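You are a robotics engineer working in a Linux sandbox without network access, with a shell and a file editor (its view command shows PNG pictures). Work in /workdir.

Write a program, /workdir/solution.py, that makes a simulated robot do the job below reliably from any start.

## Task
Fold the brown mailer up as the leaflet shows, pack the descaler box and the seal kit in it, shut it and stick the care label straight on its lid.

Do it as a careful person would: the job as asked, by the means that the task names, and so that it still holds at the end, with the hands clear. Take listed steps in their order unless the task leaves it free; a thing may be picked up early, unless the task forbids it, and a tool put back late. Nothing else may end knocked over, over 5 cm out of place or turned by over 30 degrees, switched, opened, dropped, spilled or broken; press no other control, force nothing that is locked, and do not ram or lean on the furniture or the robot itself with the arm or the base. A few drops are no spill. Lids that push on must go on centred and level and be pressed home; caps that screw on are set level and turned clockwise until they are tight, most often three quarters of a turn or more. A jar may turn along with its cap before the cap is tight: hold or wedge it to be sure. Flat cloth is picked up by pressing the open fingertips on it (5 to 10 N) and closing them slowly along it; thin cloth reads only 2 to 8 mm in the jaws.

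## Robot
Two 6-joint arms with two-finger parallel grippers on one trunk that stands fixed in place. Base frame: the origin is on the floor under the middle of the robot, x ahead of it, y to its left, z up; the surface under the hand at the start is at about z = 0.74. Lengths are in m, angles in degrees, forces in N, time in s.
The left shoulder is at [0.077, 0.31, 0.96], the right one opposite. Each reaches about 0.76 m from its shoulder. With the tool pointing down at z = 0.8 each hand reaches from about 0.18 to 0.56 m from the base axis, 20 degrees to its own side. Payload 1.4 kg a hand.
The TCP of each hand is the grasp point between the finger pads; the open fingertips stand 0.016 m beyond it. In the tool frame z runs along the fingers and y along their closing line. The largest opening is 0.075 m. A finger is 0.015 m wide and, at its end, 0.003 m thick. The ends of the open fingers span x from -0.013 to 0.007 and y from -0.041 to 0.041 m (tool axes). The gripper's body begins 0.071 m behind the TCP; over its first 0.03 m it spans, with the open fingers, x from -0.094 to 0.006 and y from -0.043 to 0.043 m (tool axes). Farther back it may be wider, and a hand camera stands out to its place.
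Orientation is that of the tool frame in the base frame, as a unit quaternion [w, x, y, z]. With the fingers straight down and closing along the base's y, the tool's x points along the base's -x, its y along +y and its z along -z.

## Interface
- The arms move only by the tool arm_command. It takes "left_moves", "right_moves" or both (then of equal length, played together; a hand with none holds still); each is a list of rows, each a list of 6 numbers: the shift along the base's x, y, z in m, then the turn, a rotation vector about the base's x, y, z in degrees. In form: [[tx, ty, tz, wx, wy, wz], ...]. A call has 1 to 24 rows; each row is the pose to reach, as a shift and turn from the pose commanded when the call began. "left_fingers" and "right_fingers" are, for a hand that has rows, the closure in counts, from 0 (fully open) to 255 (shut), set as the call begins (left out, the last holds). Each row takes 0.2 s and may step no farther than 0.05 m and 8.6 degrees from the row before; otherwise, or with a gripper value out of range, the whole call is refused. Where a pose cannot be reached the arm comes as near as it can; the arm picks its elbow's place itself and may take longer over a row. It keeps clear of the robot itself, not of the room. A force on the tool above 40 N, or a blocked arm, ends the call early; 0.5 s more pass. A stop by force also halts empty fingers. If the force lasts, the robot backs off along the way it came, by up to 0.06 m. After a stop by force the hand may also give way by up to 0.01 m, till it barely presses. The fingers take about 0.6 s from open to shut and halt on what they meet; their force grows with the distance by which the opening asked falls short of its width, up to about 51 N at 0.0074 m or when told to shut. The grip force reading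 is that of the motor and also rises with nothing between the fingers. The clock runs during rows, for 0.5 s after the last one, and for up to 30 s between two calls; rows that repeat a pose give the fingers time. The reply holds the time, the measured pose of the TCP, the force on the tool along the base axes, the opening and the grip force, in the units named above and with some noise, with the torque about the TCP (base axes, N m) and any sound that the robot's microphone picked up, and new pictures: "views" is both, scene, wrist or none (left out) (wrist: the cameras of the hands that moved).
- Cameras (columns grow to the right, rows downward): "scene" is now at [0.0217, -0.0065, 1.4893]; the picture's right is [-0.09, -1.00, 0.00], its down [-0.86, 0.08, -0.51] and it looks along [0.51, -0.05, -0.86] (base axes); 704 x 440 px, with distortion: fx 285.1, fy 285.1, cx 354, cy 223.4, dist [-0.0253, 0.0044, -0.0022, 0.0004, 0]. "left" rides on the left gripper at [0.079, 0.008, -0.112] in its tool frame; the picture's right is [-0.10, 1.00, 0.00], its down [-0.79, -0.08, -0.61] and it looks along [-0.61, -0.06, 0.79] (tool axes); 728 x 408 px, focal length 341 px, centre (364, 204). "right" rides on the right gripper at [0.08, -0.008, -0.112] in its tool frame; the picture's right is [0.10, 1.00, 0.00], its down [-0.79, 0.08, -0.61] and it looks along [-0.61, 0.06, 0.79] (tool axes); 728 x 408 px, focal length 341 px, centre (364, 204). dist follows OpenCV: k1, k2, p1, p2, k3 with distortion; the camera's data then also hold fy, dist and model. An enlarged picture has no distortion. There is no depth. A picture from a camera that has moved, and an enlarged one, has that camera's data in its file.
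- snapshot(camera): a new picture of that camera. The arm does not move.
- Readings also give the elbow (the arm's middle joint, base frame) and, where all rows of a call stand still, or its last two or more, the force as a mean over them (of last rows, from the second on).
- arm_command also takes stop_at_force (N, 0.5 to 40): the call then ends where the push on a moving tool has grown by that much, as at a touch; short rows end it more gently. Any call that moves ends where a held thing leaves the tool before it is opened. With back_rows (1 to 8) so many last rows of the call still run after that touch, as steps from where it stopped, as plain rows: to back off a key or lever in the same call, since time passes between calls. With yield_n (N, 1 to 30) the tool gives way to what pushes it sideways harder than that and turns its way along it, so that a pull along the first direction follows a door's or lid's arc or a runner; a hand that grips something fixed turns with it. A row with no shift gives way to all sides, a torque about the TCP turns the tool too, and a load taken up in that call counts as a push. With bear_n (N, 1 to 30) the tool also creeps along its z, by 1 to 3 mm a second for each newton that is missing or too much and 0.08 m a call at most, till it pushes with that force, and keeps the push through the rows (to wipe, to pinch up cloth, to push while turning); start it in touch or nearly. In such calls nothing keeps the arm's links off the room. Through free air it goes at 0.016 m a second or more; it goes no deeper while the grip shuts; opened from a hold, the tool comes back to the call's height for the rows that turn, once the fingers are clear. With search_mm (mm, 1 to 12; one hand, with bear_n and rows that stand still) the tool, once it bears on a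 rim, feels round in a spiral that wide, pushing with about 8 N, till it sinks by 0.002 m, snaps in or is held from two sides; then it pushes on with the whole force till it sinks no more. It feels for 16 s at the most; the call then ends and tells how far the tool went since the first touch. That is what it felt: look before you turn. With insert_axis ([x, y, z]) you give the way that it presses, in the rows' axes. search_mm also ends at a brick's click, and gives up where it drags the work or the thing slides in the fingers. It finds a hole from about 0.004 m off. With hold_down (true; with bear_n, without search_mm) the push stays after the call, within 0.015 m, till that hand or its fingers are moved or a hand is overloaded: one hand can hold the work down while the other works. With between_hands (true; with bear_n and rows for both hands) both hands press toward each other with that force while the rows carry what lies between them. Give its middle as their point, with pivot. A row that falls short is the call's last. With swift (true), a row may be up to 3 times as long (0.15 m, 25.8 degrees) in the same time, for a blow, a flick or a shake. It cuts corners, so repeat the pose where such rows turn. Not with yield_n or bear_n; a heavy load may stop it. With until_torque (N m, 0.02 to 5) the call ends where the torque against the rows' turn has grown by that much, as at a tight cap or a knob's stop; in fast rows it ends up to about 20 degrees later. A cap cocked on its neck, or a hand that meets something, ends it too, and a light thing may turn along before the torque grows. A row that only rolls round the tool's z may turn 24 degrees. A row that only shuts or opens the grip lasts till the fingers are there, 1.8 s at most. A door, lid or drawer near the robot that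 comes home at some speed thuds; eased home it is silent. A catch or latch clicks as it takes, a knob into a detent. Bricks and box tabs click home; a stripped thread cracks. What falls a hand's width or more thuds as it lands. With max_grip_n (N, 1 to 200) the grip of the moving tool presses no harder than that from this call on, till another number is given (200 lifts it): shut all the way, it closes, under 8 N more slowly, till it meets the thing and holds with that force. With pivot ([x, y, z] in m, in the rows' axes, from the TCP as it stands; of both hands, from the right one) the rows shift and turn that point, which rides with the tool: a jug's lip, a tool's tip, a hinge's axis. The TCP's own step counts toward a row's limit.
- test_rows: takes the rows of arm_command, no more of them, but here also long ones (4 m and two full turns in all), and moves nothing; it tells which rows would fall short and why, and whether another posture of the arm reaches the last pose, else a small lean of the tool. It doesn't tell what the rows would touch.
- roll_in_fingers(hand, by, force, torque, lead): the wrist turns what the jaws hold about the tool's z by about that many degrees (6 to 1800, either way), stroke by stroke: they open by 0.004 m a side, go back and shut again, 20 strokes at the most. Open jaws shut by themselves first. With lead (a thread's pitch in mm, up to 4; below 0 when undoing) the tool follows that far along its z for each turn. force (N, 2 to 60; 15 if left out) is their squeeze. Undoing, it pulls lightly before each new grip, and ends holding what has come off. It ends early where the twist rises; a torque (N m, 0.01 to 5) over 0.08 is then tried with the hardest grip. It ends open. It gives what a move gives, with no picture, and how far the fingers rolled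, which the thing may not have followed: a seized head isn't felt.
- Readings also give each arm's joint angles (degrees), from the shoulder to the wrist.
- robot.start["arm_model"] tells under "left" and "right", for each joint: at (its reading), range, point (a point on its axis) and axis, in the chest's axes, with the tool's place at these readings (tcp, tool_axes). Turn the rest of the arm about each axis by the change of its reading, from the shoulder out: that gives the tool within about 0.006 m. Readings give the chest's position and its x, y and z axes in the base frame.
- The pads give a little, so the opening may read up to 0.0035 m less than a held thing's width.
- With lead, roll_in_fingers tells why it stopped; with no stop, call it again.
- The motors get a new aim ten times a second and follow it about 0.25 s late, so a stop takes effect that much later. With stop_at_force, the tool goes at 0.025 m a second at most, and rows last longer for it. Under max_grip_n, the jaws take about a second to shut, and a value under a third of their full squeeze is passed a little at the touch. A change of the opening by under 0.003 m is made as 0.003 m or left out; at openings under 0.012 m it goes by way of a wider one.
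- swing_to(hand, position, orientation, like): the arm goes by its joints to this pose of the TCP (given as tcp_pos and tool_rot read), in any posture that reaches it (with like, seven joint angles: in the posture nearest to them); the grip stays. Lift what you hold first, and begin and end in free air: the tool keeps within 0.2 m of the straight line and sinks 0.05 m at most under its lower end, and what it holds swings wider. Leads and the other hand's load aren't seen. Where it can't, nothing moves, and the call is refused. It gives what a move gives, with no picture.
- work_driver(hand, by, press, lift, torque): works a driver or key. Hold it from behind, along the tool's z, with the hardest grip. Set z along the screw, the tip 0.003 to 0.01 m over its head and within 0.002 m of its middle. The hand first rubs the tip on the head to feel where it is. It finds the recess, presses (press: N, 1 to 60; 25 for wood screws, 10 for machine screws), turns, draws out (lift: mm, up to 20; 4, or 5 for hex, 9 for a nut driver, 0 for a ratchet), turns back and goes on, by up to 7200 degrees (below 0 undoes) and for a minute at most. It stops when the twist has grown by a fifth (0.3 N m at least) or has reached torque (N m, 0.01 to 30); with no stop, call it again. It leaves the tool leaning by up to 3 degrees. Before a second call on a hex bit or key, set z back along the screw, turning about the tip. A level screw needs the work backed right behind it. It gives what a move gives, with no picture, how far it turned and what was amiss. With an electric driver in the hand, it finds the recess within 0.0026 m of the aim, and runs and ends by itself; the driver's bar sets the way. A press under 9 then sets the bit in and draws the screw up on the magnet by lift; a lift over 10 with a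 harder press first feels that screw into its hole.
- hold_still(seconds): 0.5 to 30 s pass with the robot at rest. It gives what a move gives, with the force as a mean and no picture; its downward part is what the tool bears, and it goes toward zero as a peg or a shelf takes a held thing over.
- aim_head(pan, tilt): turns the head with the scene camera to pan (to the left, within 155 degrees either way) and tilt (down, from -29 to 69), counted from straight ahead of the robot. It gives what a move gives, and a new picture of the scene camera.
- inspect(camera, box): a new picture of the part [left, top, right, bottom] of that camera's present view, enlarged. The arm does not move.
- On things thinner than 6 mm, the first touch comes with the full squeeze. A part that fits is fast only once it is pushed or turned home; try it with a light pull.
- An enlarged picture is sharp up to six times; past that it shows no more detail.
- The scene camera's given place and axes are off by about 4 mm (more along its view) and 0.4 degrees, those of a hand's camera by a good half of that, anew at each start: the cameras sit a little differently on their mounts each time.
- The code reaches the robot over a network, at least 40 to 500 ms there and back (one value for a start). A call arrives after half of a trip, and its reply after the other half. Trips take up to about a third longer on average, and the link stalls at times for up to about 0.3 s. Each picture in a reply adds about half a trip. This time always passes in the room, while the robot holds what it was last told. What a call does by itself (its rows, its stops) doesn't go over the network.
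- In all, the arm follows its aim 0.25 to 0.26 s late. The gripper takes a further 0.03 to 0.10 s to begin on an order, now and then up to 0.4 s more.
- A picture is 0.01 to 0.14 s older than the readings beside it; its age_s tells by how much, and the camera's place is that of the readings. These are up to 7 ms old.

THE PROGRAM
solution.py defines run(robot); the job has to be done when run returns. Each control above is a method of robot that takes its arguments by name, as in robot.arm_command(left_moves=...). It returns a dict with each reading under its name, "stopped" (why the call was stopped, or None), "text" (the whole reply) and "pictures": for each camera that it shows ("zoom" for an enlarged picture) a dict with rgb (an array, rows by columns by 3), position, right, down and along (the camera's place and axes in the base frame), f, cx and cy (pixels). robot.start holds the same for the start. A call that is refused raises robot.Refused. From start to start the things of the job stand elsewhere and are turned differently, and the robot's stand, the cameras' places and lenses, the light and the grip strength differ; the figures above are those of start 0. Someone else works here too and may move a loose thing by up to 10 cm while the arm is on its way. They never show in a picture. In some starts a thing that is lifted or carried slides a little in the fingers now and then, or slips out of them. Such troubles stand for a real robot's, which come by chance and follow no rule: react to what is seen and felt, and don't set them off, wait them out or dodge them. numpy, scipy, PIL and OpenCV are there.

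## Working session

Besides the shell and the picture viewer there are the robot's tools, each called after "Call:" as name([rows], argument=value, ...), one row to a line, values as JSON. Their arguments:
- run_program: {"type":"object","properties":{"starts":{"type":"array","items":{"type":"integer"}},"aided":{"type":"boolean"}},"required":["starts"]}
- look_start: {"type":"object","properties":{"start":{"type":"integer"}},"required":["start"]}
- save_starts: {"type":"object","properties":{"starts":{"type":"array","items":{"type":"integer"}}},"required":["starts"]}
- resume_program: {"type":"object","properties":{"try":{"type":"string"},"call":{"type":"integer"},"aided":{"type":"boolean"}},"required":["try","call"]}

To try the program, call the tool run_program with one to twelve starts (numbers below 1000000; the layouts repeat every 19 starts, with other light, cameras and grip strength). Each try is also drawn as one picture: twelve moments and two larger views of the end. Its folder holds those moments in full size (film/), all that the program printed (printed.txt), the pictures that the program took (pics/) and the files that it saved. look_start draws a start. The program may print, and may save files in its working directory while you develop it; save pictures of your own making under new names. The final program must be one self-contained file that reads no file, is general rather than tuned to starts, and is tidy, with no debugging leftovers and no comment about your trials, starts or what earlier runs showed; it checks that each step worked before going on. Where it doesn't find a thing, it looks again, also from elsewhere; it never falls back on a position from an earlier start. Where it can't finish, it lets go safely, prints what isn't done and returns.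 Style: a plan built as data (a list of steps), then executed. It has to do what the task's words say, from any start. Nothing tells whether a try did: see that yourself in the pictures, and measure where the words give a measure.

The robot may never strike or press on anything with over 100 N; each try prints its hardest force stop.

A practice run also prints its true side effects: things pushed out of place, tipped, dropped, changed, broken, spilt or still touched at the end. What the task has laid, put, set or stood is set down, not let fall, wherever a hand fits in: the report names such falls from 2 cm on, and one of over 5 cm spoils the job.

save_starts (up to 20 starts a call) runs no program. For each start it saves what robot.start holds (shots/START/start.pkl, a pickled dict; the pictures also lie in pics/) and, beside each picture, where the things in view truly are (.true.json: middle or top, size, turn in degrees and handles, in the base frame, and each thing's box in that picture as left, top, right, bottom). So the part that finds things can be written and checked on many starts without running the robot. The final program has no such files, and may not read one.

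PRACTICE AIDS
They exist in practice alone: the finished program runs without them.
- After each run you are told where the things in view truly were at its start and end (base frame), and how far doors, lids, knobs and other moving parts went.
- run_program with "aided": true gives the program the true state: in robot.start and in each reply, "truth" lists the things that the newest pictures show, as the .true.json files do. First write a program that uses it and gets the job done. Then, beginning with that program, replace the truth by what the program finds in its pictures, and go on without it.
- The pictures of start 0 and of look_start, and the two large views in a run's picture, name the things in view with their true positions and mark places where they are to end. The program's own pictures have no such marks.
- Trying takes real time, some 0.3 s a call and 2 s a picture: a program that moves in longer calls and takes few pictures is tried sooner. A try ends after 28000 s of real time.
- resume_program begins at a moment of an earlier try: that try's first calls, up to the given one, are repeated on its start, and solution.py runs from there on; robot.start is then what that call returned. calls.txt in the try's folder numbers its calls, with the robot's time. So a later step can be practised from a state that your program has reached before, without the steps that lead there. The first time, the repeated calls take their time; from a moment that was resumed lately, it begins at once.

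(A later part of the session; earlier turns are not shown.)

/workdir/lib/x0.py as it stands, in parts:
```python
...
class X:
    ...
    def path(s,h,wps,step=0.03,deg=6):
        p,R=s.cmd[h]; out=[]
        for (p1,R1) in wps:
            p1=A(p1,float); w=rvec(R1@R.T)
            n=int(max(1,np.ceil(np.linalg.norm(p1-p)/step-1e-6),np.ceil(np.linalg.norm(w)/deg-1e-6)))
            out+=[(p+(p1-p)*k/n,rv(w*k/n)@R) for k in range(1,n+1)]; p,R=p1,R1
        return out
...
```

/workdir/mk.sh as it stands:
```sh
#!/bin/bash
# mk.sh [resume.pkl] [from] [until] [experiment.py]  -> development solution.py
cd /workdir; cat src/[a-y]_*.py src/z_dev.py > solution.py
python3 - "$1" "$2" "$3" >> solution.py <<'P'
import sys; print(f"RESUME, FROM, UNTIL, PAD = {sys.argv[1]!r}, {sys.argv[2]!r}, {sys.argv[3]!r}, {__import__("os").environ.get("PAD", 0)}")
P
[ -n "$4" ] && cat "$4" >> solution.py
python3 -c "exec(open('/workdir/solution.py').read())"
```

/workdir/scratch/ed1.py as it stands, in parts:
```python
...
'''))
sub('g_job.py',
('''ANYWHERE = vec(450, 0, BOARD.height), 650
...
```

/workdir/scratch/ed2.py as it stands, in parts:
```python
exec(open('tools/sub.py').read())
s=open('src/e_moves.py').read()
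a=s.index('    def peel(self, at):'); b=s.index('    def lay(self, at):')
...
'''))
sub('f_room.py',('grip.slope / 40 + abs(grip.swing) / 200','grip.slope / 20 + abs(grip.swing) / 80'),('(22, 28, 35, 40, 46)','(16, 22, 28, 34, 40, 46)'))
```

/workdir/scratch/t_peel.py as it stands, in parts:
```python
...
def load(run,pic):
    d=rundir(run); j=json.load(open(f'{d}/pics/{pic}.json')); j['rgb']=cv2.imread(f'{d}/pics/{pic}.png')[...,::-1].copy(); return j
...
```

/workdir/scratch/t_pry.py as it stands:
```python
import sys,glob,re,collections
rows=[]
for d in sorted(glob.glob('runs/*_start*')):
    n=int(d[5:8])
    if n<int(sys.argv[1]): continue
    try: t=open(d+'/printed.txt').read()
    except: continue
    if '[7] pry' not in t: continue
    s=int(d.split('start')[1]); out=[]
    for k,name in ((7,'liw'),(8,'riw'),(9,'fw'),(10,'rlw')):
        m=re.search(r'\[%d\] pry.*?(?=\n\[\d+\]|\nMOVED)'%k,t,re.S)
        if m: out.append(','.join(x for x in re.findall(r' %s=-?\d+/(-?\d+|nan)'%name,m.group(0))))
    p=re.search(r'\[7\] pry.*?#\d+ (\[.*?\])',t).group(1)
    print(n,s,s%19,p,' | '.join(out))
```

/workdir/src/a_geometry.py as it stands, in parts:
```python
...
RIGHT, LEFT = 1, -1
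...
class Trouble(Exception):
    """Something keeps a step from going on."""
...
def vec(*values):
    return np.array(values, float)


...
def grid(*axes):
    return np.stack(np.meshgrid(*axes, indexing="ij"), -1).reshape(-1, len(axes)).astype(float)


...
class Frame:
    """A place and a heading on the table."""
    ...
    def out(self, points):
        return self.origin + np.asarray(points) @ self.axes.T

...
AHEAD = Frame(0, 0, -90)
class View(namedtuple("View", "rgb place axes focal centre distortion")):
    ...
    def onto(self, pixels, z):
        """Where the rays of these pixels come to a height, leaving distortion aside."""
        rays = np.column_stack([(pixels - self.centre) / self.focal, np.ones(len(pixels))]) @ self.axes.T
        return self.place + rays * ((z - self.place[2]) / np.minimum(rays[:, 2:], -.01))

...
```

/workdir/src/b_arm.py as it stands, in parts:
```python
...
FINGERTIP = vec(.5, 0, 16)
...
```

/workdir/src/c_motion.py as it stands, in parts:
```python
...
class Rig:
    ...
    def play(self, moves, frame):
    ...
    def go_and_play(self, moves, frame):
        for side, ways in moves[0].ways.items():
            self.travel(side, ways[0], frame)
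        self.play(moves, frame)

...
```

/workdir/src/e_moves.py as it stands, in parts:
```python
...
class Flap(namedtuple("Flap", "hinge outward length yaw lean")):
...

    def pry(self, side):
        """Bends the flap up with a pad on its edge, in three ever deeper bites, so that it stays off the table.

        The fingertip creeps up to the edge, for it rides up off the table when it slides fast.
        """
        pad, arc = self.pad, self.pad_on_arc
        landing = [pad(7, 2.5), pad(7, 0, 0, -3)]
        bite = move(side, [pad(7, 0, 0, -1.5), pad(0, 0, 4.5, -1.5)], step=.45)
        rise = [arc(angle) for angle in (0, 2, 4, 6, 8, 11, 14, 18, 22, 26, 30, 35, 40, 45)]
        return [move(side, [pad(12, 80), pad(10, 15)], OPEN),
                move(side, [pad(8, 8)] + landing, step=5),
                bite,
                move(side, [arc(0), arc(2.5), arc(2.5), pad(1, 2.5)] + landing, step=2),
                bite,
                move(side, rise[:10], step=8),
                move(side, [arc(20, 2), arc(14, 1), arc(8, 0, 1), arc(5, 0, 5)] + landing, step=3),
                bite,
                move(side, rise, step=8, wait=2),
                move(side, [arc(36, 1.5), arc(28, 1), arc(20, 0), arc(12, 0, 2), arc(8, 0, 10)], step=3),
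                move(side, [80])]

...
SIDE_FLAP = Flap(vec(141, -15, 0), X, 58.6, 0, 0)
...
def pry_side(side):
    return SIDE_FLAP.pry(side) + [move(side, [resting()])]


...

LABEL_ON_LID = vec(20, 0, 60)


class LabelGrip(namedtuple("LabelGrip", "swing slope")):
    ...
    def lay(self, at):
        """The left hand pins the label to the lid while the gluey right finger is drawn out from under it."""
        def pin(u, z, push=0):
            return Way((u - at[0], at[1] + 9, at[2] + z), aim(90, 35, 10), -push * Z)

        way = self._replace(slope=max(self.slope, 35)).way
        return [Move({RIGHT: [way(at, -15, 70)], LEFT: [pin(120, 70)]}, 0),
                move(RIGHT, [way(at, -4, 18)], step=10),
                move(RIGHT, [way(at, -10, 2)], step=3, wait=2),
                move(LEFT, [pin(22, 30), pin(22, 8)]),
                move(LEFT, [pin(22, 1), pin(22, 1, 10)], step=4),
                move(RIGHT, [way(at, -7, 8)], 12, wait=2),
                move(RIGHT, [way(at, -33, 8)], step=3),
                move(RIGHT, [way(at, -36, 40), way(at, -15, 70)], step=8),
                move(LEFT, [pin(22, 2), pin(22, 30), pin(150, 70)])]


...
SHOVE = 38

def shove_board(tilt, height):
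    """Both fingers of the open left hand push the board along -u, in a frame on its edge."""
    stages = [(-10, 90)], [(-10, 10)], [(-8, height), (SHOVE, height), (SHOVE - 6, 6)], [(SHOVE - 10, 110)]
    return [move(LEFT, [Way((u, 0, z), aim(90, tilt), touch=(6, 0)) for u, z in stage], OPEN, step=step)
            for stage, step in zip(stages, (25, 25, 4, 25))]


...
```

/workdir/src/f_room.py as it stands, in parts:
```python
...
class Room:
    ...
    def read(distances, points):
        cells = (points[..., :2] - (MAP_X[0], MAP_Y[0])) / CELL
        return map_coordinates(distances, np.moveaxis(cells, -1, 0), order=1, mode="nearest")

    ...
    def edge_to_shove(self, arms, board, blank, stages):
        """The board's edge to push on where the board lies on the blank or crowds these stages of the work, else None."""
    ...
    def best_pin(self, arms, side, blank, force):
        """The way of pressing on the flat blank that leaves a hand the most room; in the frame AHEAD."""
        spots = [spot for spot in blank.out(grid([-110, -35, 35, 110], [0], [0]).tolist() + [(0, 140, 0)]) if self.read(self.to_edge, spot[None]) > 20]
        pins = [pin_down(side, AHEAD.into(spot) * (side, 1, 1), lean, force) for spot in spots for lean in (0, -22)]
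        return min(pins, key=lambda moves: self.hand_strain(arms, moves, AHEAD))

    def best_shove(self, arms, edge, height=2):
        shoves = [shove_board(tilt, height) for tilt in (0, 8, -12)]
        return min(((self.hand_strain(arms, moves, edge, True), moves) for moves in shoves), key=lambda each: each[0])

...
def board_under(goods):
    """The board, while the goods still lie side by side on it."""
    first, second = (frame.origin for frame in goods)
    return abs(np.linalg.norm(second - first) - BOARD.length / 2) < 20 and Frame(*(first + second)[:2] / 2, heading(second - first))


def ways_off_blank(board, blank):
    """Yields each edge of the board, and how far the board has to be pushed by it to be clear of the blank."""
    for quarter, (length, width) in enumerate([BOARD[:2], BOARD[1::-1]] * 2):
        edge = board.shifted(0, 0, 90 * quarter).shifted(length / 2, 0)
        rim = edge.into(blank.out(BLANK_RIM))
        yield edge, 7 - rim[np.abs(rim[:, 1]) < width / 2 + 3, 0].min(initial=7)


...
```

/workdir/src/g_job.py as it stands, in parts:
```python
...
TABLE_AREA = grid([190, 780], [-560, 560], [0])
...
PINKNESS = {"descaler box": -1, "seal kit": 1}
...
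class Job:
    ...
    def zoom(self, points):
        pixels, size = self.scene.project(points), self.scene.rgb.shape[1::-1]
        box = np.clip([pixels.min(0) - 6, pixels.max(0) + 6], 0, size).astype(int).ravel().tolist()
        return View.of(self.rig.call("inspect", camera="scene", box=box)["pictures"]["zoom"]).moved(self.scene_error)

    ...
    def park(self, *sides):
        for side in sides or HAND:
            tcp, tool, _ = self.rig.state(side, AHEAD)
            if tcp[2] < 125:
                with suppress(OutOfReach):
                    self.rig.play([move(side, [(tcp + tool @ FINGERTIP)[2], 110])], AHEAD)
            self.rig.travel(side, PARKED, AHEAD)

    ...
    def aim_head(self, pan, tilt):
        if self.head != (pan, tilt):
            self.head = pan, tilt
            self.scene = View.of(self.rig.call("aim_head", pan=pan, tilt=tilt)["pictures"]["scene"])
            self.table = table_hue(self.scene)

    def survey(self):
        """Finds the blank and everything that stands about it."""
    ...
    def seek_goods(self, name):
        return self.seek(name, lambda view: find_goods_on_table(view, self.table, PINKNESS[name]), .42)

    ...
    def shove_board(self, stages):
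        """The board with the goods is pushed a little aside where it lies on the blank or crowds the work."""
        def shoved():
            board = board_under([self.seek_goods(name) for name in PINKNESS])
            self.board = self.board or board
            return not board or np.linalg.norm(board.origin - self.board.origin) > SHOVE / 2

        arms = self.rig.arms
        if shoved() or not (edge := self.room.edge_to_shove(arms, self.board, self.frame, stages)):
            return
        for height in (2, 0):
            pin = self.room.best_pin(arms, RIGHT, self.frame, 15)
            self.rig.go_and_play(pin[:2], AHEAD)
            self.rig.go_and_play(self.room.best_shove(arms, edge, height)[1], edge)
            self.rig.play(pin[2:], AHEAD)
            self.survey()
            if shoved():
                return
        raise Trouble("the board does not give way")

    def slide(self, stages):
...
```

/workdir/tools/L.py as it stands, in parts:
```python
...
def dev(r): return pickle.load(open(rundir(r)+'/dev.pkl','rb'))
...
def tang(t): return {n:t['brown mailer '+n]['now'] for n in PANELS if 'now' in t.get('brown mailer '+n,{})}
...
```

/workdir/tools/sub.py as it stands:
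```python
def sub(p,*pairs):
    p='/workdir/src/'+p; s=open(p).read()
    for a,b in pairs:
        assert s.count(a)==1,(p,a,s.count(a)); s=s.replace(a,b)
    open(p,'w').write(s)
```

```bash
cd /workdir; sed -n '/\[9\]/,/MOVED/p' runs/133_start676/printed.txt | cut -c1-200; python3 tools/lg.py 133.676 177 205; python3 scratch/t_pry.py 130 | head -12
```

```text
[9] pry up the front wall  #191 [ 333.9   35.4 -102.1] e[-3.1 -2.6 -0.1] s0.97 fw=0/0
  #205 [ 334.1   35.2 -101.8] e[-2.9 -1.8  0.2] s0.97 fw=16/20
MOVED
#178 r[190 -19 115]e[0 1 0]w75 @[337. 38. 0.] -103.0 t0
#179 r[ 51 -77 16]e[ 1 -1 -1]w75 
#180 r[ 52 -73 3]e[1 0 1]w75 
#181 r[ 53 -63 4]e[3 3 2]w75 @[337. 38. 0.] -102.0 t0
#182 r[ 52 -73 3]e[2 0 1]w75 
#183 r[ 54 -63 4]e[4 4 2]w75 
#184 r[ 52 -43 28]e[ 1 17 1]w75 
#185 r[ 51 -71 3]e[1 2 2]w75 
#186 r[ 53 -63 4]e[3 3 2]w75 
#187 r[ 52 -33 44]e[ 2 17 1]w75 
#188 r[ 51 -75 10]e[1 1 0]w75 
#189 r[ 52 -74 81]e[1 2 1]w75 
#190 r[190 -20 115]e[0 0 0]w75 
#192 r[190 -20 115]e[0 0 0]w75 
#193 r[ 50 -78 18]e[ 0 -1 1]w75 
#194 r[ 51 -75 3]e[ 1 -1 1]w75 
#195 r[ 54 -63 4]e[4 3 2]w75 
#196 r[ 52 -73 3]e[1 0 1]w75 
#197 r[ 53 -63 4]e[3 3 2]w75 
#198 r[ 53 -60 24]e[ 3 1 -3]w75 fw=20 @[337. 37. 0.] -102.0 t0
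#199 r[ 51 -74 3]e[1 0 1]w75 fw=6
#200 r[ 54 -63 4]e[4 4 2]w75 
#201 r[ 54 -47 40]e[ 4 2 -3]w75 fw=44
#202 r[ 52 -77 9]e[ 2 -2 -1]w75 fw=20
#203 r[ 52 -76 81]e[2 0 1]w75 
#204 r[189 -20 115]e[-1 0 0]w75 
130 600 11 [377.9  48.3 -93.1] 14 | 3 | 18 | 20
130 601 12 [398.2 -32.6 -94.1] 14 | 5 | 15 | 16
130 602 13 [365.7 -87.4 -95.8] 6 | 8 | 15 | 17
130 603 14 [ 367.3 -119.7  -97.2] 7 | 12 | 22 | 20
130 604 15 [401.5 -97.7 -94.5] 11 | 12 | 23 | 22
130 605 16 [370.3 -70.2 -96.6] 13 | 7 | 16 | 20
130 606 17 [366.   11.4 -98. ] 13 | 2 | 15 | 19
130 607 18 [370.4 -57.1 -93.4] 8 | 13 | 22 | 20
130 608 0 [350.1 -59.3 -92.8] 13 | 4 | 23 | 24
130 609 1 [362.6  10.9 -98. ] 10 | 5 | 15 | 21
130 610 2 [378.4 -87.1 -94.2] 6 | 13 | 16 | 24
130 611 3 [399.7 -13.7 -93. ] 10 | 7 | 15 | 19
```

```bash
cd /workdir; cat > scratch/t_ov.py <<'P'
exec(open('/workdir/tools/L.py').read())
import json
for s in range(19):
    fs=glob.glob(f'/workdir/runs/*_start*/dev.pkl')
    break
R=sorted(pickle.load(open('scratch/rooms.pkl','rb')),key=lambda o:(o[0]%19,o[0]))
seen=set()
for s,r in R:
    t=r['truth']
    if s%19 in seen or 'brown mailer' not in t or 'care set board' not in t: continue
    seen.add(s%19)
    F=lambda n:Frame(*np.array(t[n]['centre'][:2])*1000,t[n]['yaw'])
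    b=board_under([F('descaler box'),F('seal kit')]) if 'descaler box' in t and 'seal kit' in t else None
    print(s%19,s,F('brown mailer').pose,F('care set board').pose,b and b.pose,t['care set board'].get('size'),b and sorted(round(d) for e,d in ways_off_blank(b,F('brown mailer'))))
P
python3 scratch/t_ov.py; for d in runs/130_start* runs/133_start*; do echo $d $(grep -h "care set board \[" $d/printed.txt | sed 's/near.*in \(.....\).*/\1/'); done; python3 tools/lg.py 133.676 48 56
```

```text
0 0 [326. -61. -56.] [449. 216. -73.] [449.  215.5  17.4] [0.11, 0.17, 0.008] [0, 1, 381, 388]
1 210 [ 408.  -38. -104.] [548. 307.  19.] [548.5 307.  108.6] [0.11, 0.17, 0.008] [0, 0, 0, 535]
2 2 [ 330. -107.  -94.] [ 315.  233. -108.] [315. 233. -18.] [0.11, 0.17, 0.008] [0, 0, 0, 518]
3 3 [ 454.  -38. -109.] [ 497.  352. -162.] [497. 352. -72.] [0.11, 0.17, 0.008] [0, 0, 0, 644]
4 4 [ 384.  -26. -110.] [417. 243. -20.] [417.  243.5  70.5] [0.11, 0.17, 0.008] [27, 43, 164, 557]
5 195 [375.  59. -96.] [378. 331.  -6.] [378.  331.5  84.5] [0.11, 0.17, 0.008] [20, 79, 128, 563]
6 196 [ 416.   16. -106.] [ 439.  256. -102.] [439.  256.5 -11.7] [0.11, 0.17, 0.008] [24, 93, 174, 504]
7 216 [383. -33. -57.] [457. 331.  85.] [457.  331.  174.6] [0.11, 0.17, 0.008] [0, 0, 0, 613]
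8 198 [ 401.  -92. -111.] [529. 308. -76.] [529.  308.   13.7] [0.11, 0.17, 0.008] [0, 0, 0, 608]
9 199 [472. -19. 130.] [449. 274.  56.] [448.5 274.5 145.7] [0.11, 0.17, 0.008] [0, 0, 0, 520]
10 10 [319.  -5. -75.] [ 371.  243. -154.] [371.  243.  -64.7] [0.11, 0.17, 0.008] [0, 0, 295, 445]
11 11 [ 279.  106. -106.] [379. 344. -87.] [379.  344.5   3.4] [0.11, 0.17, 0.008] [32, 83, 188, 467]
12 12 [ 467.  -96. -123.] [ 582.  224. -171.] [582.5 224.5 -81.1] [0.11, 0.17, 0.008] [0, 0, 0, 598]
15 15 [ 385. -165.  -69.] [435. 222.  -8.] [435.  222.5  81.8] [0.11, 0.17, 0.008] [0, 0, 0, 655]
16 16 [ 381. -135.  -85.] [418. 256.  -2.] [417.5 256.   88. ] [0.11, 0.17, 0.008] [0, 0, 0, 687]
17 17 [ 433.   87. -122.] [ 414.  356. -146.] [414.5 356.  -56.1] [0.11, 0.17, 0.008] [0, 0, 0, 561]
18 208 [ 341.   -9. -100.] [303. 259.  52.] [303.  259.  141.8] [0.11, 0.17, 0.008] [27, 42, 268, 499]
runs/130_start600 #52 care set board [-3. 28. -1.] clear
runs/130_start601
runs/130_start602
runs/130_start603
runs/130_start604
runs/130_start605
runs/130_start606
runs/130_start607 #49 care set board [-25. 19. -1.] clear
runs/130_start608 #50 care set board [-10. 30. 0.] clear
runs/130_start609
runs/130_start610
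runs/130_start611
runs/133_start600 #52 care set board [-8. 30. 0.] clear
runs/133_start638 #52 care set board [-5. 26. -1.] clear
runs/133_start657 #52 care set board [-2. 23. 0.] clear
runs/133_start676 #52 care set board [ 0. 23. 0.] clear #70 care set board [ 22. -22. 0.] slide
runs/133_start695 #52 care set board [-5. 27. -1.] clear
#48 r[ 1 138 2]e[ 1 -2 -1]w0 @[279. 106. 0.] -106.0 t0
#49 l[-185 55 90]e[2 0 0]w0 
#50 l[-185 54 88]e[ 2 0 -2]w75 
#51 l[-185 53 10]e[ 2 -2 0]w75 
#52 l[-222 43 6]e[4 2 0]w75 
#53 l[-218 41 111]e[ 5 -1 1]w75 
#55 r[ 0 139 110]e[ 0 -1 0]w0 
#56 r[ 0 140 110]e[0 0 0]w0 
```

```bash
cd /workdir; cat > scratch/t_tot.py <<'P'
exec(open('/workdir/tools/L.py').read())
for d in sorted(sum((glob.glob(f'/workdir/runs/{r}_start*') for r in sys.argv[1:]),[])):
    if not os.path.exists(d+'/dev.pkl'): continue
    D=pickle.load(open(d+'/dev.pkl','rb')); s=int(d.split('start')[1]); ang={}; out={}; peak={}
    looks={l['call']:l for l in D['looks']}
    for n,step,name,k,r,meas,goal in D['log']:
        ang.update(tang({x['name']:x for x in r.get('truth') or []}))
        for h in ('left','right'):
            if step==f'pry up the {h} side flap':
                tot=sum(ang.get(f'{h} {p}',0) for p in ('outer wall','wall top','inner wall')); peak[h]=max(peak.get(h,0),tot)
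                if n in looks and looks[n]['loose']: out.setdefault(h,[]).append(f"{looks[n]['out'][1][h+' inner wall']:.0f}/{tot:.0f}(pk{peak[h]:.0f})"); peak[h]=0
    print(s,s%19,*[' '.join(v)+' |' for v in out.values()])
P
python3 scratch/t_tot.py 130 133
```

```text
600 11 19/17(pk48) | 9/8(pk41) |
601 12 18/17(pk49) | 8/8(pk43) |
602 13 16/15(pk45) | 20/17(pk45) |
603 14 14/14(pk44) | 19/17(pk46) |
604 15 19/18(pk49) | 17/16(pk46) |
605 16 16/16(pk48) | 16/16(pk46) |
606 17 18/17(pk48) | 9/9(pk42) |
607 18 16/16(pk45) | 16/18(pk48) |
608 0 16/17(pk47) | 10/10(pk45) |
609 1 18/16(pk47) | 10/9(pk44) |
610 2 16/16(pk46) | 18/17(pk47) |
611 3 14/14(pk46) | 15/15(pk45) |
600 11 19/18(pk49) | 12/14(pk43) |
638 11 18/17(pk46) | 7/7(pk40) 15/16(pk50) |
657 11 16/15(pk48) | 7/9(pk41) 15/17(pk51) |
676 11 18/17(pk47) | 12/14(pk42) |
695 11 20/17(pk44) | 10/13(pk43) |
```

```bash
cd /workdir; python3 - <<'P'
exec(open('tools/sub.py').read())
sub('e_moves.py',
('''    def pry(self, side):
        """Bends''','''    def pry(self, side, most=45):
        """Bends'''),
("(0, 2, 4, 6, 8, 11, 14, 18, 22, 26, 30, 35, 40, 45)]","(0, 2, 4, 6, 8, 11, 14, 18, 22, 26, *np.linspace(30, most, 4))]"),
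("return SIDE_FLAP.pry(side) +","return SIDE_FLAP.pry(side, 50) +"),
("def shove_board(tilt, height):","def shove_board(tilt, height, depth):"),
("[(-8, height), (SHOVE, height), (SHOVE - 6, 6)], [(SHOVE - 10, 110)]","[(-8, height), (depth, height), (depth - 6, 6)], [(depth - 10, 110)]"))
sub('f_room.py',
("def best_shove(self, arms, edge, height=2):","def best_shove(self, arms, edge, height=2, depth=SHOVE):"),
("shove_board(tilt, height) for","shove_board(tilt, height, depth) for"))
sub('g_job.py',
('''        def shoved():
            board = board_under([self.seek_goods(name) for name in PINKNESS])
            self.board = self.board or board
            return not board or np.linalg.norm(board.origin - self.board.origin) > SHOVE / 2

        arms = self.rig.arms
        if shoved() or not (edge := self.room.edge_to_shove(arms, self.board, self.frame, stages)):
            return
        for height in (2, 0):
            pin = self.room.best_pin(arms, RIGHT, self.frame, 15)
            self.rig.go_and_play(pin[:2], AHEAD)
            self.rig.go_and_play(self.room.best_shove(arms, edge, height)[1], edge)
            self.rig.play(pin[2:], AHEAD)
            self.survey()
            if shoved():
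                return
        raise Trouble("the board does not give way")
''','''        arms, height, depth = self.rig.arms, 2, SHOVE
        if self.board_progress()[0] > SHOVE / 2 or not (edge := self.room.edge_to_shove(arms, self.board, self.frame, stages)):
            return
        for _ in range(3):
            pin = self.room.best_pin(arms, RIGHT, self.frame, 15)
            self.rig.go_and_play(pin[:2], AHEAD)
            self.rig.go_and_play(self.room.best_shove(arms, edge, height, depth)[1], edge)
            self.rig.play(pin[2:], AHEAD)
            self.survey()
            gone, to_go = self.board_progress()
            if gone < SHOVE / 2:
                height = 0
            elif to_go > 1 and gone < SHOVE - 5:
                depth += min(to_go + 4, SHOVE - gone)
            else:
                return
        raise Trouble("the board does not give way")

    def board_progress(self):
        """How far the board has gone from where it first lay, and how far it has yet to go to be clear of the blank."""
        board = board_under([self.seek_goods(name) for name in PINKNESS])
        if not board:
            return np.inf, 0
        self.board = self.board or board
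        return np.linalg.norm(board.origin - self.board.origin), min(distance for _, distance in ways_off_blank(board, self.frame))
'''))
P
ls runs | head -3; ls runs/001_start0/pics 2>/dev/null | head -20
```

```text
002_start18
003_start14
004_start16
```

```bash
cd /workdir; cat > exp/leaf.py <<'P'
def experiment(job):
    job.park(); job.aim_head(0, 60); wide = job.zoom(TABLE_AREA)
    p = wide.onto(vec((452, 113)), 50)[0]; print(p)
    job.zoom(p + grid([-35, 35], [-50, 50], [0]))
P
PAD=1900 ./mk.sh "" "" "" exp/leaf.py
```

```text
(no output)
```

Call:
run_program(starts=[11], aided=true)

```text
start 11: the program ran to its end; ended at 9 s after 5 calls; force stops 0; side effects: none; picture: runs/134_start11/film.png
truly, at the start (base frame, m): brown mailer middle [0.279, 0.106, 0.741], turned -106.0 degrees; descaler box middle [0.337, 0.342, 0.758], turned -89.0 degrees; brown mailer inside top [0.283, 0.105, 0.742], turned -106.0 degrees; seal kit middle [0.421, 0.347, 0.758], turned -84.0 degrees; care label middle [0.308, -0.315, 0.815], turned -71.0 degrees; brown mailer right wall top middle [0.241, -0.03, 0.741], turned to -0.0 degrees (shut 90.0, open 0.0); brown mailer right inner wall middle [0.232, -0.059, 0.741], turned to -0.0 degrees (shut 90.0, open 0.0); brown mailer right outer wall middle [0.249, 0.001, 0.741], turned to -0.0 degrees (shut 90.0, open 0.0); brown mailer right back ear middle [0.323, -0.008, 0.741], turned to -0.0 degrees (shut 90.0, open 0.0); care set board middle [0.379, 0.344, 0.745], turned -87.0 degrees; brown mailer left inner wall middle [0.326, 0.272, 0.741], turned to -0.0 degrees (shut 90.0, open 0.0); brown mailer left wall top middle [0.318, 0.242, 0.741], turned to -0.1 degrees (shut 90.0, open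 0.0); brown mailer right front ear middle [0.182, 0.032, 0.741], turned to 0.0 degrees (shut 90.0, open 0.0); brown mailer left outer wall middle [0.309, 0.212, 0.741], turned to 0.0 degrees (shut 90.0, open 0.0); brown mailer right lid wing middle [0.397, -0.025, 0.741], turned to -0.0 degrees (shut 90.0, open 0.0); brown mailer left front ear middle [0.236, 0.221, 0.741], turned to -0.0 degrees (shut 90.0, open 0.0)
truly, at the end (base frame, m): brown mailer middle [0.279, 0.106, 0.741], turned -106.0 degrees; descaler box middle [0.337, 0.342, 0.758], turned -89.0 degrees; brown mailer inside top [0.283, 0.105, 0.742], turned -106.0 degrees; seal kit middle [0.421, 0.347, 0.758], turned -84.0 degrees; care label middle [0.308, -0.315, 0.815], turned -71.0 degrees; label feeder middle [0.365, -0.296, 0.777], turned -71.0 degrees; care set board middle [0.379, 0.344, 0.745], turned -87.0 degrees; trim ring middle [0.481, 0.52, 0.758], turned -90.0 degrees; brown mailer left inner wall middle [0.326, 0.272, 0.741], turned to -0.0 degrees (shut 90.0, open 0.0); trim ring middle [0.481, 0.59, 0.758], turned -90.0 degrees; brown mailer left wall top middle [0.318, 0.242, 0.741], turned to -0.1 degrees (shut 90.0, open 0.0); panel dial middle [0.529, 0.52, 0.756], turned -90.0 degrees; brown mailer left front ear middle [0.236, 0.221, 0.741], turned to -0.0 degrees (shut 90.0, open 0.0); brown mailer left outer wall middle [0.309, 0.212, 0.741], turned to 0.0 degrees (shut 90.0, open 0.0); panel dial rack middle [0.521, 0.555, 0.749], turned -90.0 degrees; panel dial middle [0.529, 0.59, 0.756], turned -90.0 degrees
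truly, parts that move: brown mailer right wall top turns from 90 (shut) to 0 (open) degrees: -0 at the start, -0 to -0 on the way, -0 at the end; brown mailer right inner wall turns from 90 (shut) to 0 (open) degrees: -0 at the start, -0 to -0 on the way, -0 at the end; brown mailer right outer wall turns from 90 (shut) to 0 (open) degrees: -0 at the start, -0 to -0 on the way, -0 at the end; brown mailer right back ear turns from 90 (shut) to 0 (open) degrees: -0 at the start, -0 to -0 on the way, -0 at the end; brown mailer left inner wall turns from 90 (shut) to 0 (open) degrees: -0 at the start, -0 to -0 on the way, -0 at the end; brown mailer left wall top turns from 90 (shut) to 0 (open) degrees: -0.1 at the start, -0.1 to -0.1 on the way, -0.1 at the end; brown mailer right front ear turns from 90 (shut) to 0 (open) degrees: 0 at the start, 0 to 0 on the way, 0 at the end; brown mailer left outer wall turns from 90 (shut) to 0 (open) degrees: 0 at the start, 0 to 0 on the way, 0 at the end
[ 663.  -204.6   50. ]
MOVED

=============================================================================================================================================================================================================================================================================================================================================================================================================================================================================================================================================================================================================================================================================================================================================================================================================================================================================================================================================================================================================================================================================================================================================================================================================================================================================================================================================================================================================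===============================================================================================================================================================================================================================================================================================================================================================================================================================================================================================================================================================
 DONE calls 5 real 5 sim 8.4 clicks 0 retries [] box [ 279.  106. -106.] seal [-271.   70.   18.] y22 t1 desc [-243.   -9.   18.] y17 t1 care [397. 144.  75.] y35 t0
```

```bash
cd /workdir; cp $(ls runs/134_start11/pics/*zoom.png | tail -1) scratch/v1.png
```

```text
(no output)
```

View /workdir/scratch/v1.png

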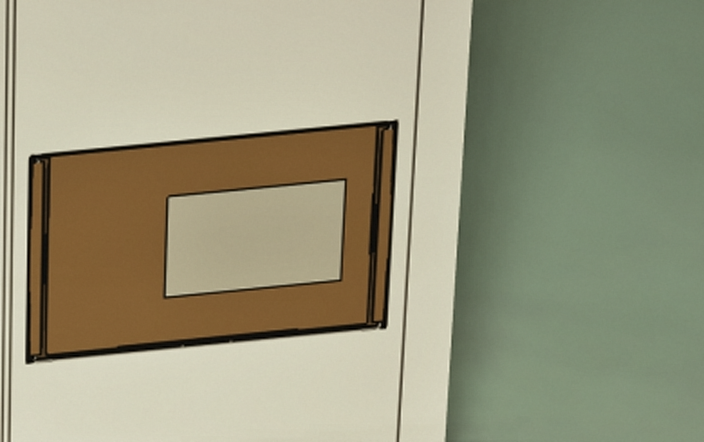

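```bash
cd /workdir; sed -n '/\[33\]/,/====/p' runs/130_start608/printed.txt | cut -c1-220 | head -30; cat > scratch/t_feed.py <<'P'
exec(open('/workdir/tools/L.py').read())
D=dev(sys.argv[1]); a,b=int(sys.argv[2]),int(sys.argv[3])
for n,step,name,k,r,meas,goal in D['log']:
    if a<=n<=b:
        t={x['name']:x for x in r.get('truth') or []}; f=t.get('label feeder'); l=t.get('care label')
        p=meas[1][0]+meas[1][1]@FINGERTIP; g=goal[1][0]+goal[1][1]@FINGERTIP
        print(n,name,p.round(),(p-g).round(),'F',r.get('right_wrist_force'),'w',r.get('right_grip_width'),f and (f['centre'],f['yaw']),l and (l['centre'],l['yaw'],l['tilt']))
P
python3 scratch/t_feed.py 130.608 462 480
```

```text
[33] stick the label on the lid  #461 [395.  -53.  -93.1] e[-8.   3.  -0.1] s0.95 tf=113/88 llw=82/98
  label [-8.  73.7  0. ] 4.0 60 0
  label [ 1.  -0.5  0. ] 0.2 77 1.0
  label [-11.   60.3   0. ] 2.9 110 0.54
  peel_label (np.True_, (28, 40), array([ 289.1, -398.8,  -90.4]))
  #492 [394.9 -53.2 -93.1] e[-8.1  2.8 -0.1] s0.96 tf=113/88 llw=81/98
  label [-0.8  3.1  0. ] -0.0 60 0.68

[34] press the label on  #494 [394.9 -53.2 -93.1] e[-8.1  2.8 -0.1] s0.96 tf=113/88 llw=81/98
  label [-0.7  3.   0. ] -0.0 60 0.68
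  #502 [394.9 -53.  -93.1] e[-8.1  3.  -0.1] s0.95 tf=113/88 llw=81/98
  label [-0.8  3.   0. ] -0.1 60 0.68

[35] take the hands awayMOVED
  #50 descaler box [-10.  31.   0.] near 74 in clear the board out of the way
  #50 seal kit [-10.  30.   0.] near 77 in clear the board out of the way
  #50 care set board [-10.  30.   0.] near 65 in clear the board out of the way
  #245 brown mailer [38.  8.  0.] near 135 in make room for folding the walls
  #475 label feeder [-18.  -4.   0.] near 136 in stick the label on the lid

============================================================================================================================================================================================================================
462 inspect [ 269. -471.  190.] [-1. -1. -0.] F None w None ([0.355, -0.405, 0.777], -91.0) ([0.295, -0.404, 0.815], -91.0, 0)
463 inspect [ 269. -471.  190.] [-1. -1. -0.] F None w None ([0.355, -0.405, 0.777], -91.0) ([0.295, -0.404, 0.815], -91.0, 0)
464 arm_command [ 274. -398.  139.] [-0.  1. -1.] F [0.6, 1.0, 1.4] w 0.0421 ([0.355, -0.405, 0.777], -91.0) ([0.295, -0.404, 0.815], -91.0, 0)
465 arm_command [ 255. -398.   99.] [ 1.  1. -1.] F [0.5, 0.8, 2.0] w 0.026 ([0.355, -0.405, 0.777], -91.0) ([0.295, -0.404, 0.815], -91.0, 0)
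466 snapshot [ 255. -398.   99.] [ 1.  1. -1.] F None w None ([0.355, -0.405, 0.777], -91.0) ([0.295, -0.404, 0.815], -91.0, 0)
467 arm_command [ 261. -397.   77.] [-0.  2. -2.] F [-1.5, -0.4, 1.2] w 0.026 ([0.355, -0.405, 0.777], -91.0) ([0.295, -0.404, 0.815], -91.0, 0)
468 arm_command [ 285. -400.   85.] [-0. -0.  0.] F [0.3, 1.1, -2.4] w 0.026 ([0.355, -0.405, 0.777], -91.0) ([0.295, -0.404, 0.818], -91.0, 0)
469 arm_command [ 284. -400.   85.] [-1. -0.  0.] F [0.0, 0.7, -0.8] w 0.019 ([0.355, -0.405, 0.777], -91.0) ([0.296, -0.404, 0.819], -91.0, 10)
470 arm_command [ 282. -400.   83.] [-1. -0.  1.] F [0.1, 2.4, 1.4] w 0.019 ([0.355, -0.405, 0.777], -91.0) ([0.296, -0.403, 0.818], -91.0, 8)
471 arm_command [ 283. -399.   82.] [-0.  1. -0.] F [-0.3, 0.0, -0.5] w 0.013 ([0.355, -0.405, 0.777], -91.0) ([0.297, -0.403, 0.819], -91.0, 9)
472 arm_command [ 281. -398.   80.] [0. 1. 0.] F [0.4, 0.7, 0.9] w 0.013 ([0.355, -0.405, 0.777], -91.0) ([0.296, -0.401, 0.818], -91.0, 7)
473 arm_command [ 280. -399.   80.] [-0.  1.  0.] F [0.4, 0.2, -0.1] w 0.006 ([0.355, -0.405, 0.777], -91.0) ([0.298, -0.401, 0.819], -90.0, 8)
474 arm_command [ 279. -399.   78.] [0. 1. 0.] F [1.2, -0.4, -0.5] w 0.006 ([0.355, -0.405, 0.777], -91.0) ([0.296, -0.401, 0.818], -91.0, 0)
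475 arm_command [ 273. -401.  140.] [-1. -1. -2.] F [0.3, 0.6, -0.9] w 0.0003 ([0.337, -0.409, 0.777], -91.0) ([0.288, -0.405, 0.879], -90.0, 22)
476 snapshot [ 273. -401.  140.] [-1. -1. -2.] F None w None ([0.337, -0.409, 0.777], -91.0) ([0.288, -0.405, 0.879], -90.0, 22)
477 arm_command [ 390. -118.  126.] [ 11. -46.  -4.] F [0.5, -0.3, 1.7] w 0.0003 None ([0.41, -0.122, 0.866], -92.0, 18)
478 arm_command [377. -73. 129.] [-2. -1. -1.] F [0.0, -1.1, 2.0] w 0.0003 None ([0.398, -0.077, 0.869], -93.0, 22)
479 arm_command [377. -73. 129.] [-2. -1. -1.] F [0.6, 0.0, 0.1] w 0.0003 None ([0.398, -0.077, 0.868], -93.0, 20)
480 arm_command [377. -73. 128.] [-2. -0. -2.] F [0.6, -1.5, 0.9] w 0.0003 None ([0.398, -0.076, 0.867], -93.0, 19)
```

```bash
cd /workdir; python3 - <<'P'
exec(open('tools/sub.py').read())
sub('e_moves.py',
('''LABEL_ON_LID = vec(20, 0, 60)
''','''LABEL_ON_LID = vec(20, 0, 60)
LABEL_OVERSHOOT = vec(2.5, 4, 0)  # The label comes to lie this far beyond where the fingers bring it.
'''),
('''        way = self._replace(slope=max(self.slope, 35)).way
''','''        way, at = self._replace(slope=max(self.slope, 35)).way, at - LABEL_OVERSHOOT
'''))
P
PAD=1900 ./mk.sh; sed -n '/def lay/,/^def press/p' src/e_moves.py | head -12
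```

```text
    def lay(self, at):
        """The left hand pins the label to the lid while the gluey right finger is drawn out from under it."""
        def pin(u, z, push=0):
            return Way((u - at[0], at[1] + 9, at[2] + z), aim(90, 35, 10), -push * Z)

        way, at = self._replace(slope=max(self.slope, 35)).way, at - LABEL_OVERSHOOT
        return [Move({RIGHT: [way(at, -15, 70)], LEFT: [pin(120, 70)]}, 0),
                move(RIGHT, [way(at, -4, 18)], step=10),
                move(RIGHT, [way(at, -10, 2)], step=3, wait=2),
                move(LEFT, [pin(22, 30), pin(22, 8)]),
                move(LEFT, [pin(22, 1), pin(22, 1, 10)], step=4),
                move(RIGHT, [way(at, -7, 8)], 12, wait=2),
```

Call:
run_program(starts=[676,714,733,703,704,715,720,721], aided=true)

```text
start 676: the program ran to its end; ended at 1365 s after 561 calls; force stops 0; side effects: none; picture: runs/135_start676/film.png
truly, at the start (base frame, m): brown mailer middle [0.279, 0.106, 0.741], turned -106.0 degrees; descaler box middle [0.337, 0.342, 0.758], turned -89.0 degrees; brown mailer inside top [0.283, 0.105, 0.742], turned -106.0 degrees; seal kit middle [0.421, 0.347, 0.758], turned -84.0 degrees; care label middle [0.308, -0.315, 0.815], turned -71.0 degrees; brown mailer left wall top middle [0.318, 0.242, 0.741], turned to -0.1 degrees (shut 90.0, open 0.0); brown mailer right wall top middle [0.241, -0.03, 0.741], turned to -0.0 degrees (shut 90.0, open 0.0); brown mailer left outer wall middle [0.309, 0.212, 0.741], turned to 0.0 degrees (shut 90.0, open 0.0); brown mailer right inner wall middle [0.232, -0.059, 0.741], turned to -0.0 degrees (shut 90.0, open 0.0); brown mailer left inner wall middle [0.326, 0.272, 0.741], turned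 to -0.0 degrees (shut 90.0, open 0.0); brown mailer right outer wall middle [0.249, 0.001, 0.741], turned to -0.0 degrees (shut 90.0, open 0.0); brown mailer right back ear middle [0.323, -0.008, 0.741], turned to -0.0 degrees (shut 90.0, open 0.0); brown mailer left front ear middle [0.236, 0.221, 0.741], turned to -0.0 degrees (shut 90.0, open 0.0); brown mailer left back ear middle [0.376, 0.181, 0.741], turned to 0.0 degrees (shut 90.0, open 0.0); care set board middle [0.379, 0.344, 0.745], turned -87.0 degrees; brown mailer right front ear middle [0.182, 0.032, 0.741], turned to 0.0 degrees (shut 90.0, open 0.0)
truly, at the end (base frame, m): brown mailer middle [0.405, 0.04, 0.741], turned -78.0 degrees; seal kit middle [0.404, 0.066, 0.751], turned -167.0 degrees; care label middle [0.407, 0.02, 0.798], turned -79.0 degrees; brown mailer lid middle [0.405, 0.04, 0.797], turned to 91.5 degrees (shut 90.0, open 0.0); brown mailer right wall top middle [0.422, -0.037, 0.799], turned to 90.7 degrees (shut 90.0, open 0.0); brown mailer left wall top middle [0.388, 0.117, 0.799], turned to 95.7 degrees (shut 90.0, open 0.0); brown mailer front wall middle [0.36, 0.03, 0.77], turned to 89.3 degrees (shut 90.0, open 0.0); brown mailer tuck flap middle [0.362, 0.03, 0.769], turned to 88.1 degrees (shut 90.0, open 0.0); brown mailer right lid wing middle [0.42, -0.028, 0.776], turned to 97.8 degrees (shut 90.0, open 0.0); brown mailer right front ear middle [0.396, -0.043, 0.768], turned to 89.6 degrees (shut 90.0, open 0.0); brown mailer right inner wall middle [0.421, -0.034, 0.771], turned to 88.6 degrees (shut 90.0, open 0.0); brown mailer right outer wall middle [0.422, -0.039, 0.77], turned to 89.5 degrees (shut 90.0, open 0.0); brown mailer left outer wall middle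 [0.388, 0.119, 0.77], turned to 89.6 degrees (shut 90.0, open 0.0); brown mailer left lid wing middle [0.391, 0.108, 0.776], turned to 98.0 degrees (shut 90.0, open 0.0); brown mailer left inner wall middle [0.389, 0.114, 0.77], turned to 83.5 degrees (shut 90.0, open 0.0); brown mailer back wall middle [0.449, 0.049, 0.77], turned to 91.1 degrees (shut 90.0, open 0.0)
truly, parts that move: brown mailer left wall top turns from 90 (shut) to 0 (open) degrees: -0.1 at the start, -0.2 to 97 on the way, 95.7 at the end; brown mailer right wall top turns from 90 (shut) to 0 (open) degrees: -0 at the start, -0 to 102.6 on the way, 90.7 at the end; brown mailer left outer wall turns from 90 (shut) to 0 (open) degrees: 0 at the start, -0.3 to 90.6 on the way, 89.6 at the end; brown mailer right inner wall turns from 90 (shut) to 0 (open) degrees: -0 at the start, -0 to 108.4 on the way, 88.6 at the end; brown mailer left inner wall turns from 90 (shut) to 0 (open) degrees: -0 at the start, -0.1 to 108.4 on the way, 83.5 at the end; brown mailer right outer wall turns from 90 (shut) to 0 (open) degrees: -0 at the start, -0.2 to 90.5 on the way, 89.5 at the end; brown mailer right back ear turns from 90 (shut) to 0 (open) degrees: -0 at the start, -27.5 to 167.3 on the way, 90 at the end; brown mailer left front ear turns from 90 (shut) to 0 (open) degrees: -0 at the start, -19.5 to 170.3 on the way, 90 at the end
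========================================================================================================================================================================================================================================================================================================================================================================================================================================================================================================================================================================================================================================================================================================================================================================================================================================================================================================================================================================================================================================================================================================================================================================================================================================================================================================================================================================================================================================================================================================================================================================================================================================================================
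 CRASH lf.park(RIGHT)
    ~~~~~~~~~^^^^^^^
  File "solution.py", line 1744, in park
    self.rig.travel(side, PARKED, AHEAD)
    ~~~~~~~~~~~~~~~^^^^^^^^^^^^^^^^^^^^^
  File "solution.py", line 610, in travel
    self.send({side: self.commands(side, joints[1:], np.zeros((len(joints) - 1, 3)), FINGERTIP)})
    ~~~~~~~~~^^^^^^^^^^^^^^^^^^^^^^^^^^^^^^^^^^^^^^^^^^^^^^^^^^^^^^^^^^^^^^^^^^^^^^^^^^^^^^^^^^^^
  File "solution.py", line 564, in send
    reply = self.call("arm_command", **arguments)
  File "solution.py", line 2204, in call
    if time.time() - DEV.get('tl', 1e18) > 150: raise RuntimeError('CRAWL')
                                                ^^^^^^^^^^^^^^^^^^^^^^^^^^^
RuntimeError: CRAWL
 calls 561 real 1399 sim 1364.7 clicks 2 retries [] box [405.  40. -78.] seal [-26.   4.  11.] y-89 t0 desc [33.  5. 11.] y-91 t0 care [20. -2. 58.] y-1 t3 llw=98 lwt=96 liw=84 rlw=98

start 714: the program ran to its end; ended at 946 s after 390 calls; force stops 0; side effects: cs box is still touched; picture: runs/135_start714/film.png
truly, at the start (base frame, m): brown mailer middle [0.279, 0.106, 0.741], turned -106.0 degrees; descaler box middle [0.337, 0.342, 0.758], turned -89.0 degrees; brown mailer inside top [0.283, 0.105, 0.742], turned -106.0 degrees; seal kit middle [0.421, 0.347, 0.758], turned -84.0 degrees; care label middle [0.308, -0.315, 0.815], turned -71.0 degrees; brown mailer right outer wall middle [0.249, 0.001, 0.741], turned to -0.0 degrees (shut 90.0, open 0.0); brown mailer left wall top middle [0.318, 0.242, 0.741], turned to -0.1 degrees (shut 90.0, open 0.0); brown mailer right wall top middle [0.241, -0.03, 0.741], turned to -0.0 degrees (shut 90.0, open 0.0); brown mailer left outer wall middle [0.309, 0.212, 0.741], turned to 0.0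 degrees (shut 90.0, open 0.0); brown mailer left inner wall middle [0.326, 0.272, 0.741], turned to -0.0 degrees (shut 90.0, open 0.0); brown mailer right back ear middle [0.323, -0.008, 0.741], turned to -0.0 degrees (shut 90.0, open 0.0); brown mailer right inner wall middle [0.232, -0.059, 0.741], turned to -0.0 degrees (shut 90.0, open 0.0); brown mailer left front ear middle [0.236, 0.221, 0.741], turned to -0.0 degrees (shut 90.0, open 0.0); brown mailer left back ear middle [0.376, 0.181, 0.741], turned to 0.0 degrees (shut 90.0, open 0.0); brown mailer right front ear middle [0.182, 0.032, 0.741], turned to 0.0 degrees (shut 90.0, open 0.0); care set board middle [0.379, 0.344, 0.745], turned -87.0 degrees
truly, at the end (base frame, m): brown mailer middle [0.378, 0.054, 0.741], turned -93.0 degrees; descaler box middle [0.333, 0.379, 0.757], turned -89.0 degrees; brown mailer inside top [0.382, 0.054, 0.742], turned -93.0 degrees; seal kit middle [0.416, 0.383, 0.757], turned -85.0 degrees; care label middle [0.308, -0.315, 0.815], turned -71.0 degrees; brown mailer left outer wall middle [0.383, 0.164, 0.741], turned to 0.0 degrees (shut 90.0, open 0.0); brown mailer front wall middle [0.305, 0.057, 0.749], turned to 16.9 degrees (shut 90.0, open 0.0); brown mailer left front ear middle [0.311, 0.155, 0.749], turned to 0.0 degrees (shut 90.0, open 0.0); brown mailer back wall middle [0.453, 0.051, 0.741], turned to 0.7 degrees (shut 90.0, open 0.0); brown mailer left wall top middle [0.385, 0.195, 0.741], turned to 7.3 degrees (shut 90.0, open 0.0); brown mailer left back ear middle [0.456, 0.149, 0.741], turned to 0.1 degrees (shut 90.0, open 0.0); brown mailer right inner wall middle [0.371, -0.117, 0.748], turned to 6.8 degrees (shut 90.0, open 0.0); brown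 mailer left inner wall middle [0.386, 0.224, 0.75], turned to 9.9 degrees (shut 90.0, open 0.0); brown mailer right wall top middle [0.372, -0.087, 0.741], turned to 6.2 degrees (shut 90.0, open 0.0); brown mailer right front ear middle [0.302, -0.041, 0.749], turned to 0.0 degrees (shut 90.0, open 0.0); brown mailer right outer wall middle [0.373, -0.056, 0.741], turned to 0.1 degrees (shut 90.0, open 0.0)
truly, parts that move: brown mailer right outer wall turns from 90 (shut) to 0 (open) degrees: -0 at the start, -0 to 0.7 on the way, 0.1 at the end; brown mailer left wall top turns from 90 (shut) to 0 (open) degrees: -0.1 at the start, -0.1 to 22.9 on the way, 7.3 at the end; brown mailer right wall top turns from 90 (shut) to 0 (open) degrees: -0 at the start, -0 to 25 on the way, 6.2 at the end; brown mailer left outer wall turns from 90 (shut) to 0 (open) degrees: 0 at the start, 0 to 0.8 on the way, 0 at the end; brown mailer left inner wall turns from 90 (shut) to 0 (open) degrees: -0 at the start, -0 to 28 on the way, 9.9 at the end; brown mailer right back ear turns from 90 (shut) to 0 (open) degrees: -0 at the start, -0 to 0.2 on the way, 0.2 at the end; brown mailer right inner wall turns from 90 (shut) to 0 (open) degrees: -0 at the start, -0 to 25.8 on the way, 6.8 at the end; brown mailer left front ear turns from 90 (shut) to 0 (open) degrees: -0 at the start, -0 to -0 on the way, 0 at the end
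4. 29. -1.] near 80 in clear the board out of the way
  #51 seal kit [-4. 29. -1.] near 79 in clear the board out of the way
  #51 care set board [-4. 28. -1.] near 69 in clear the board out of the way
  #70 care set board [-1.  8.  0.] near 69 in clear the board out of the way

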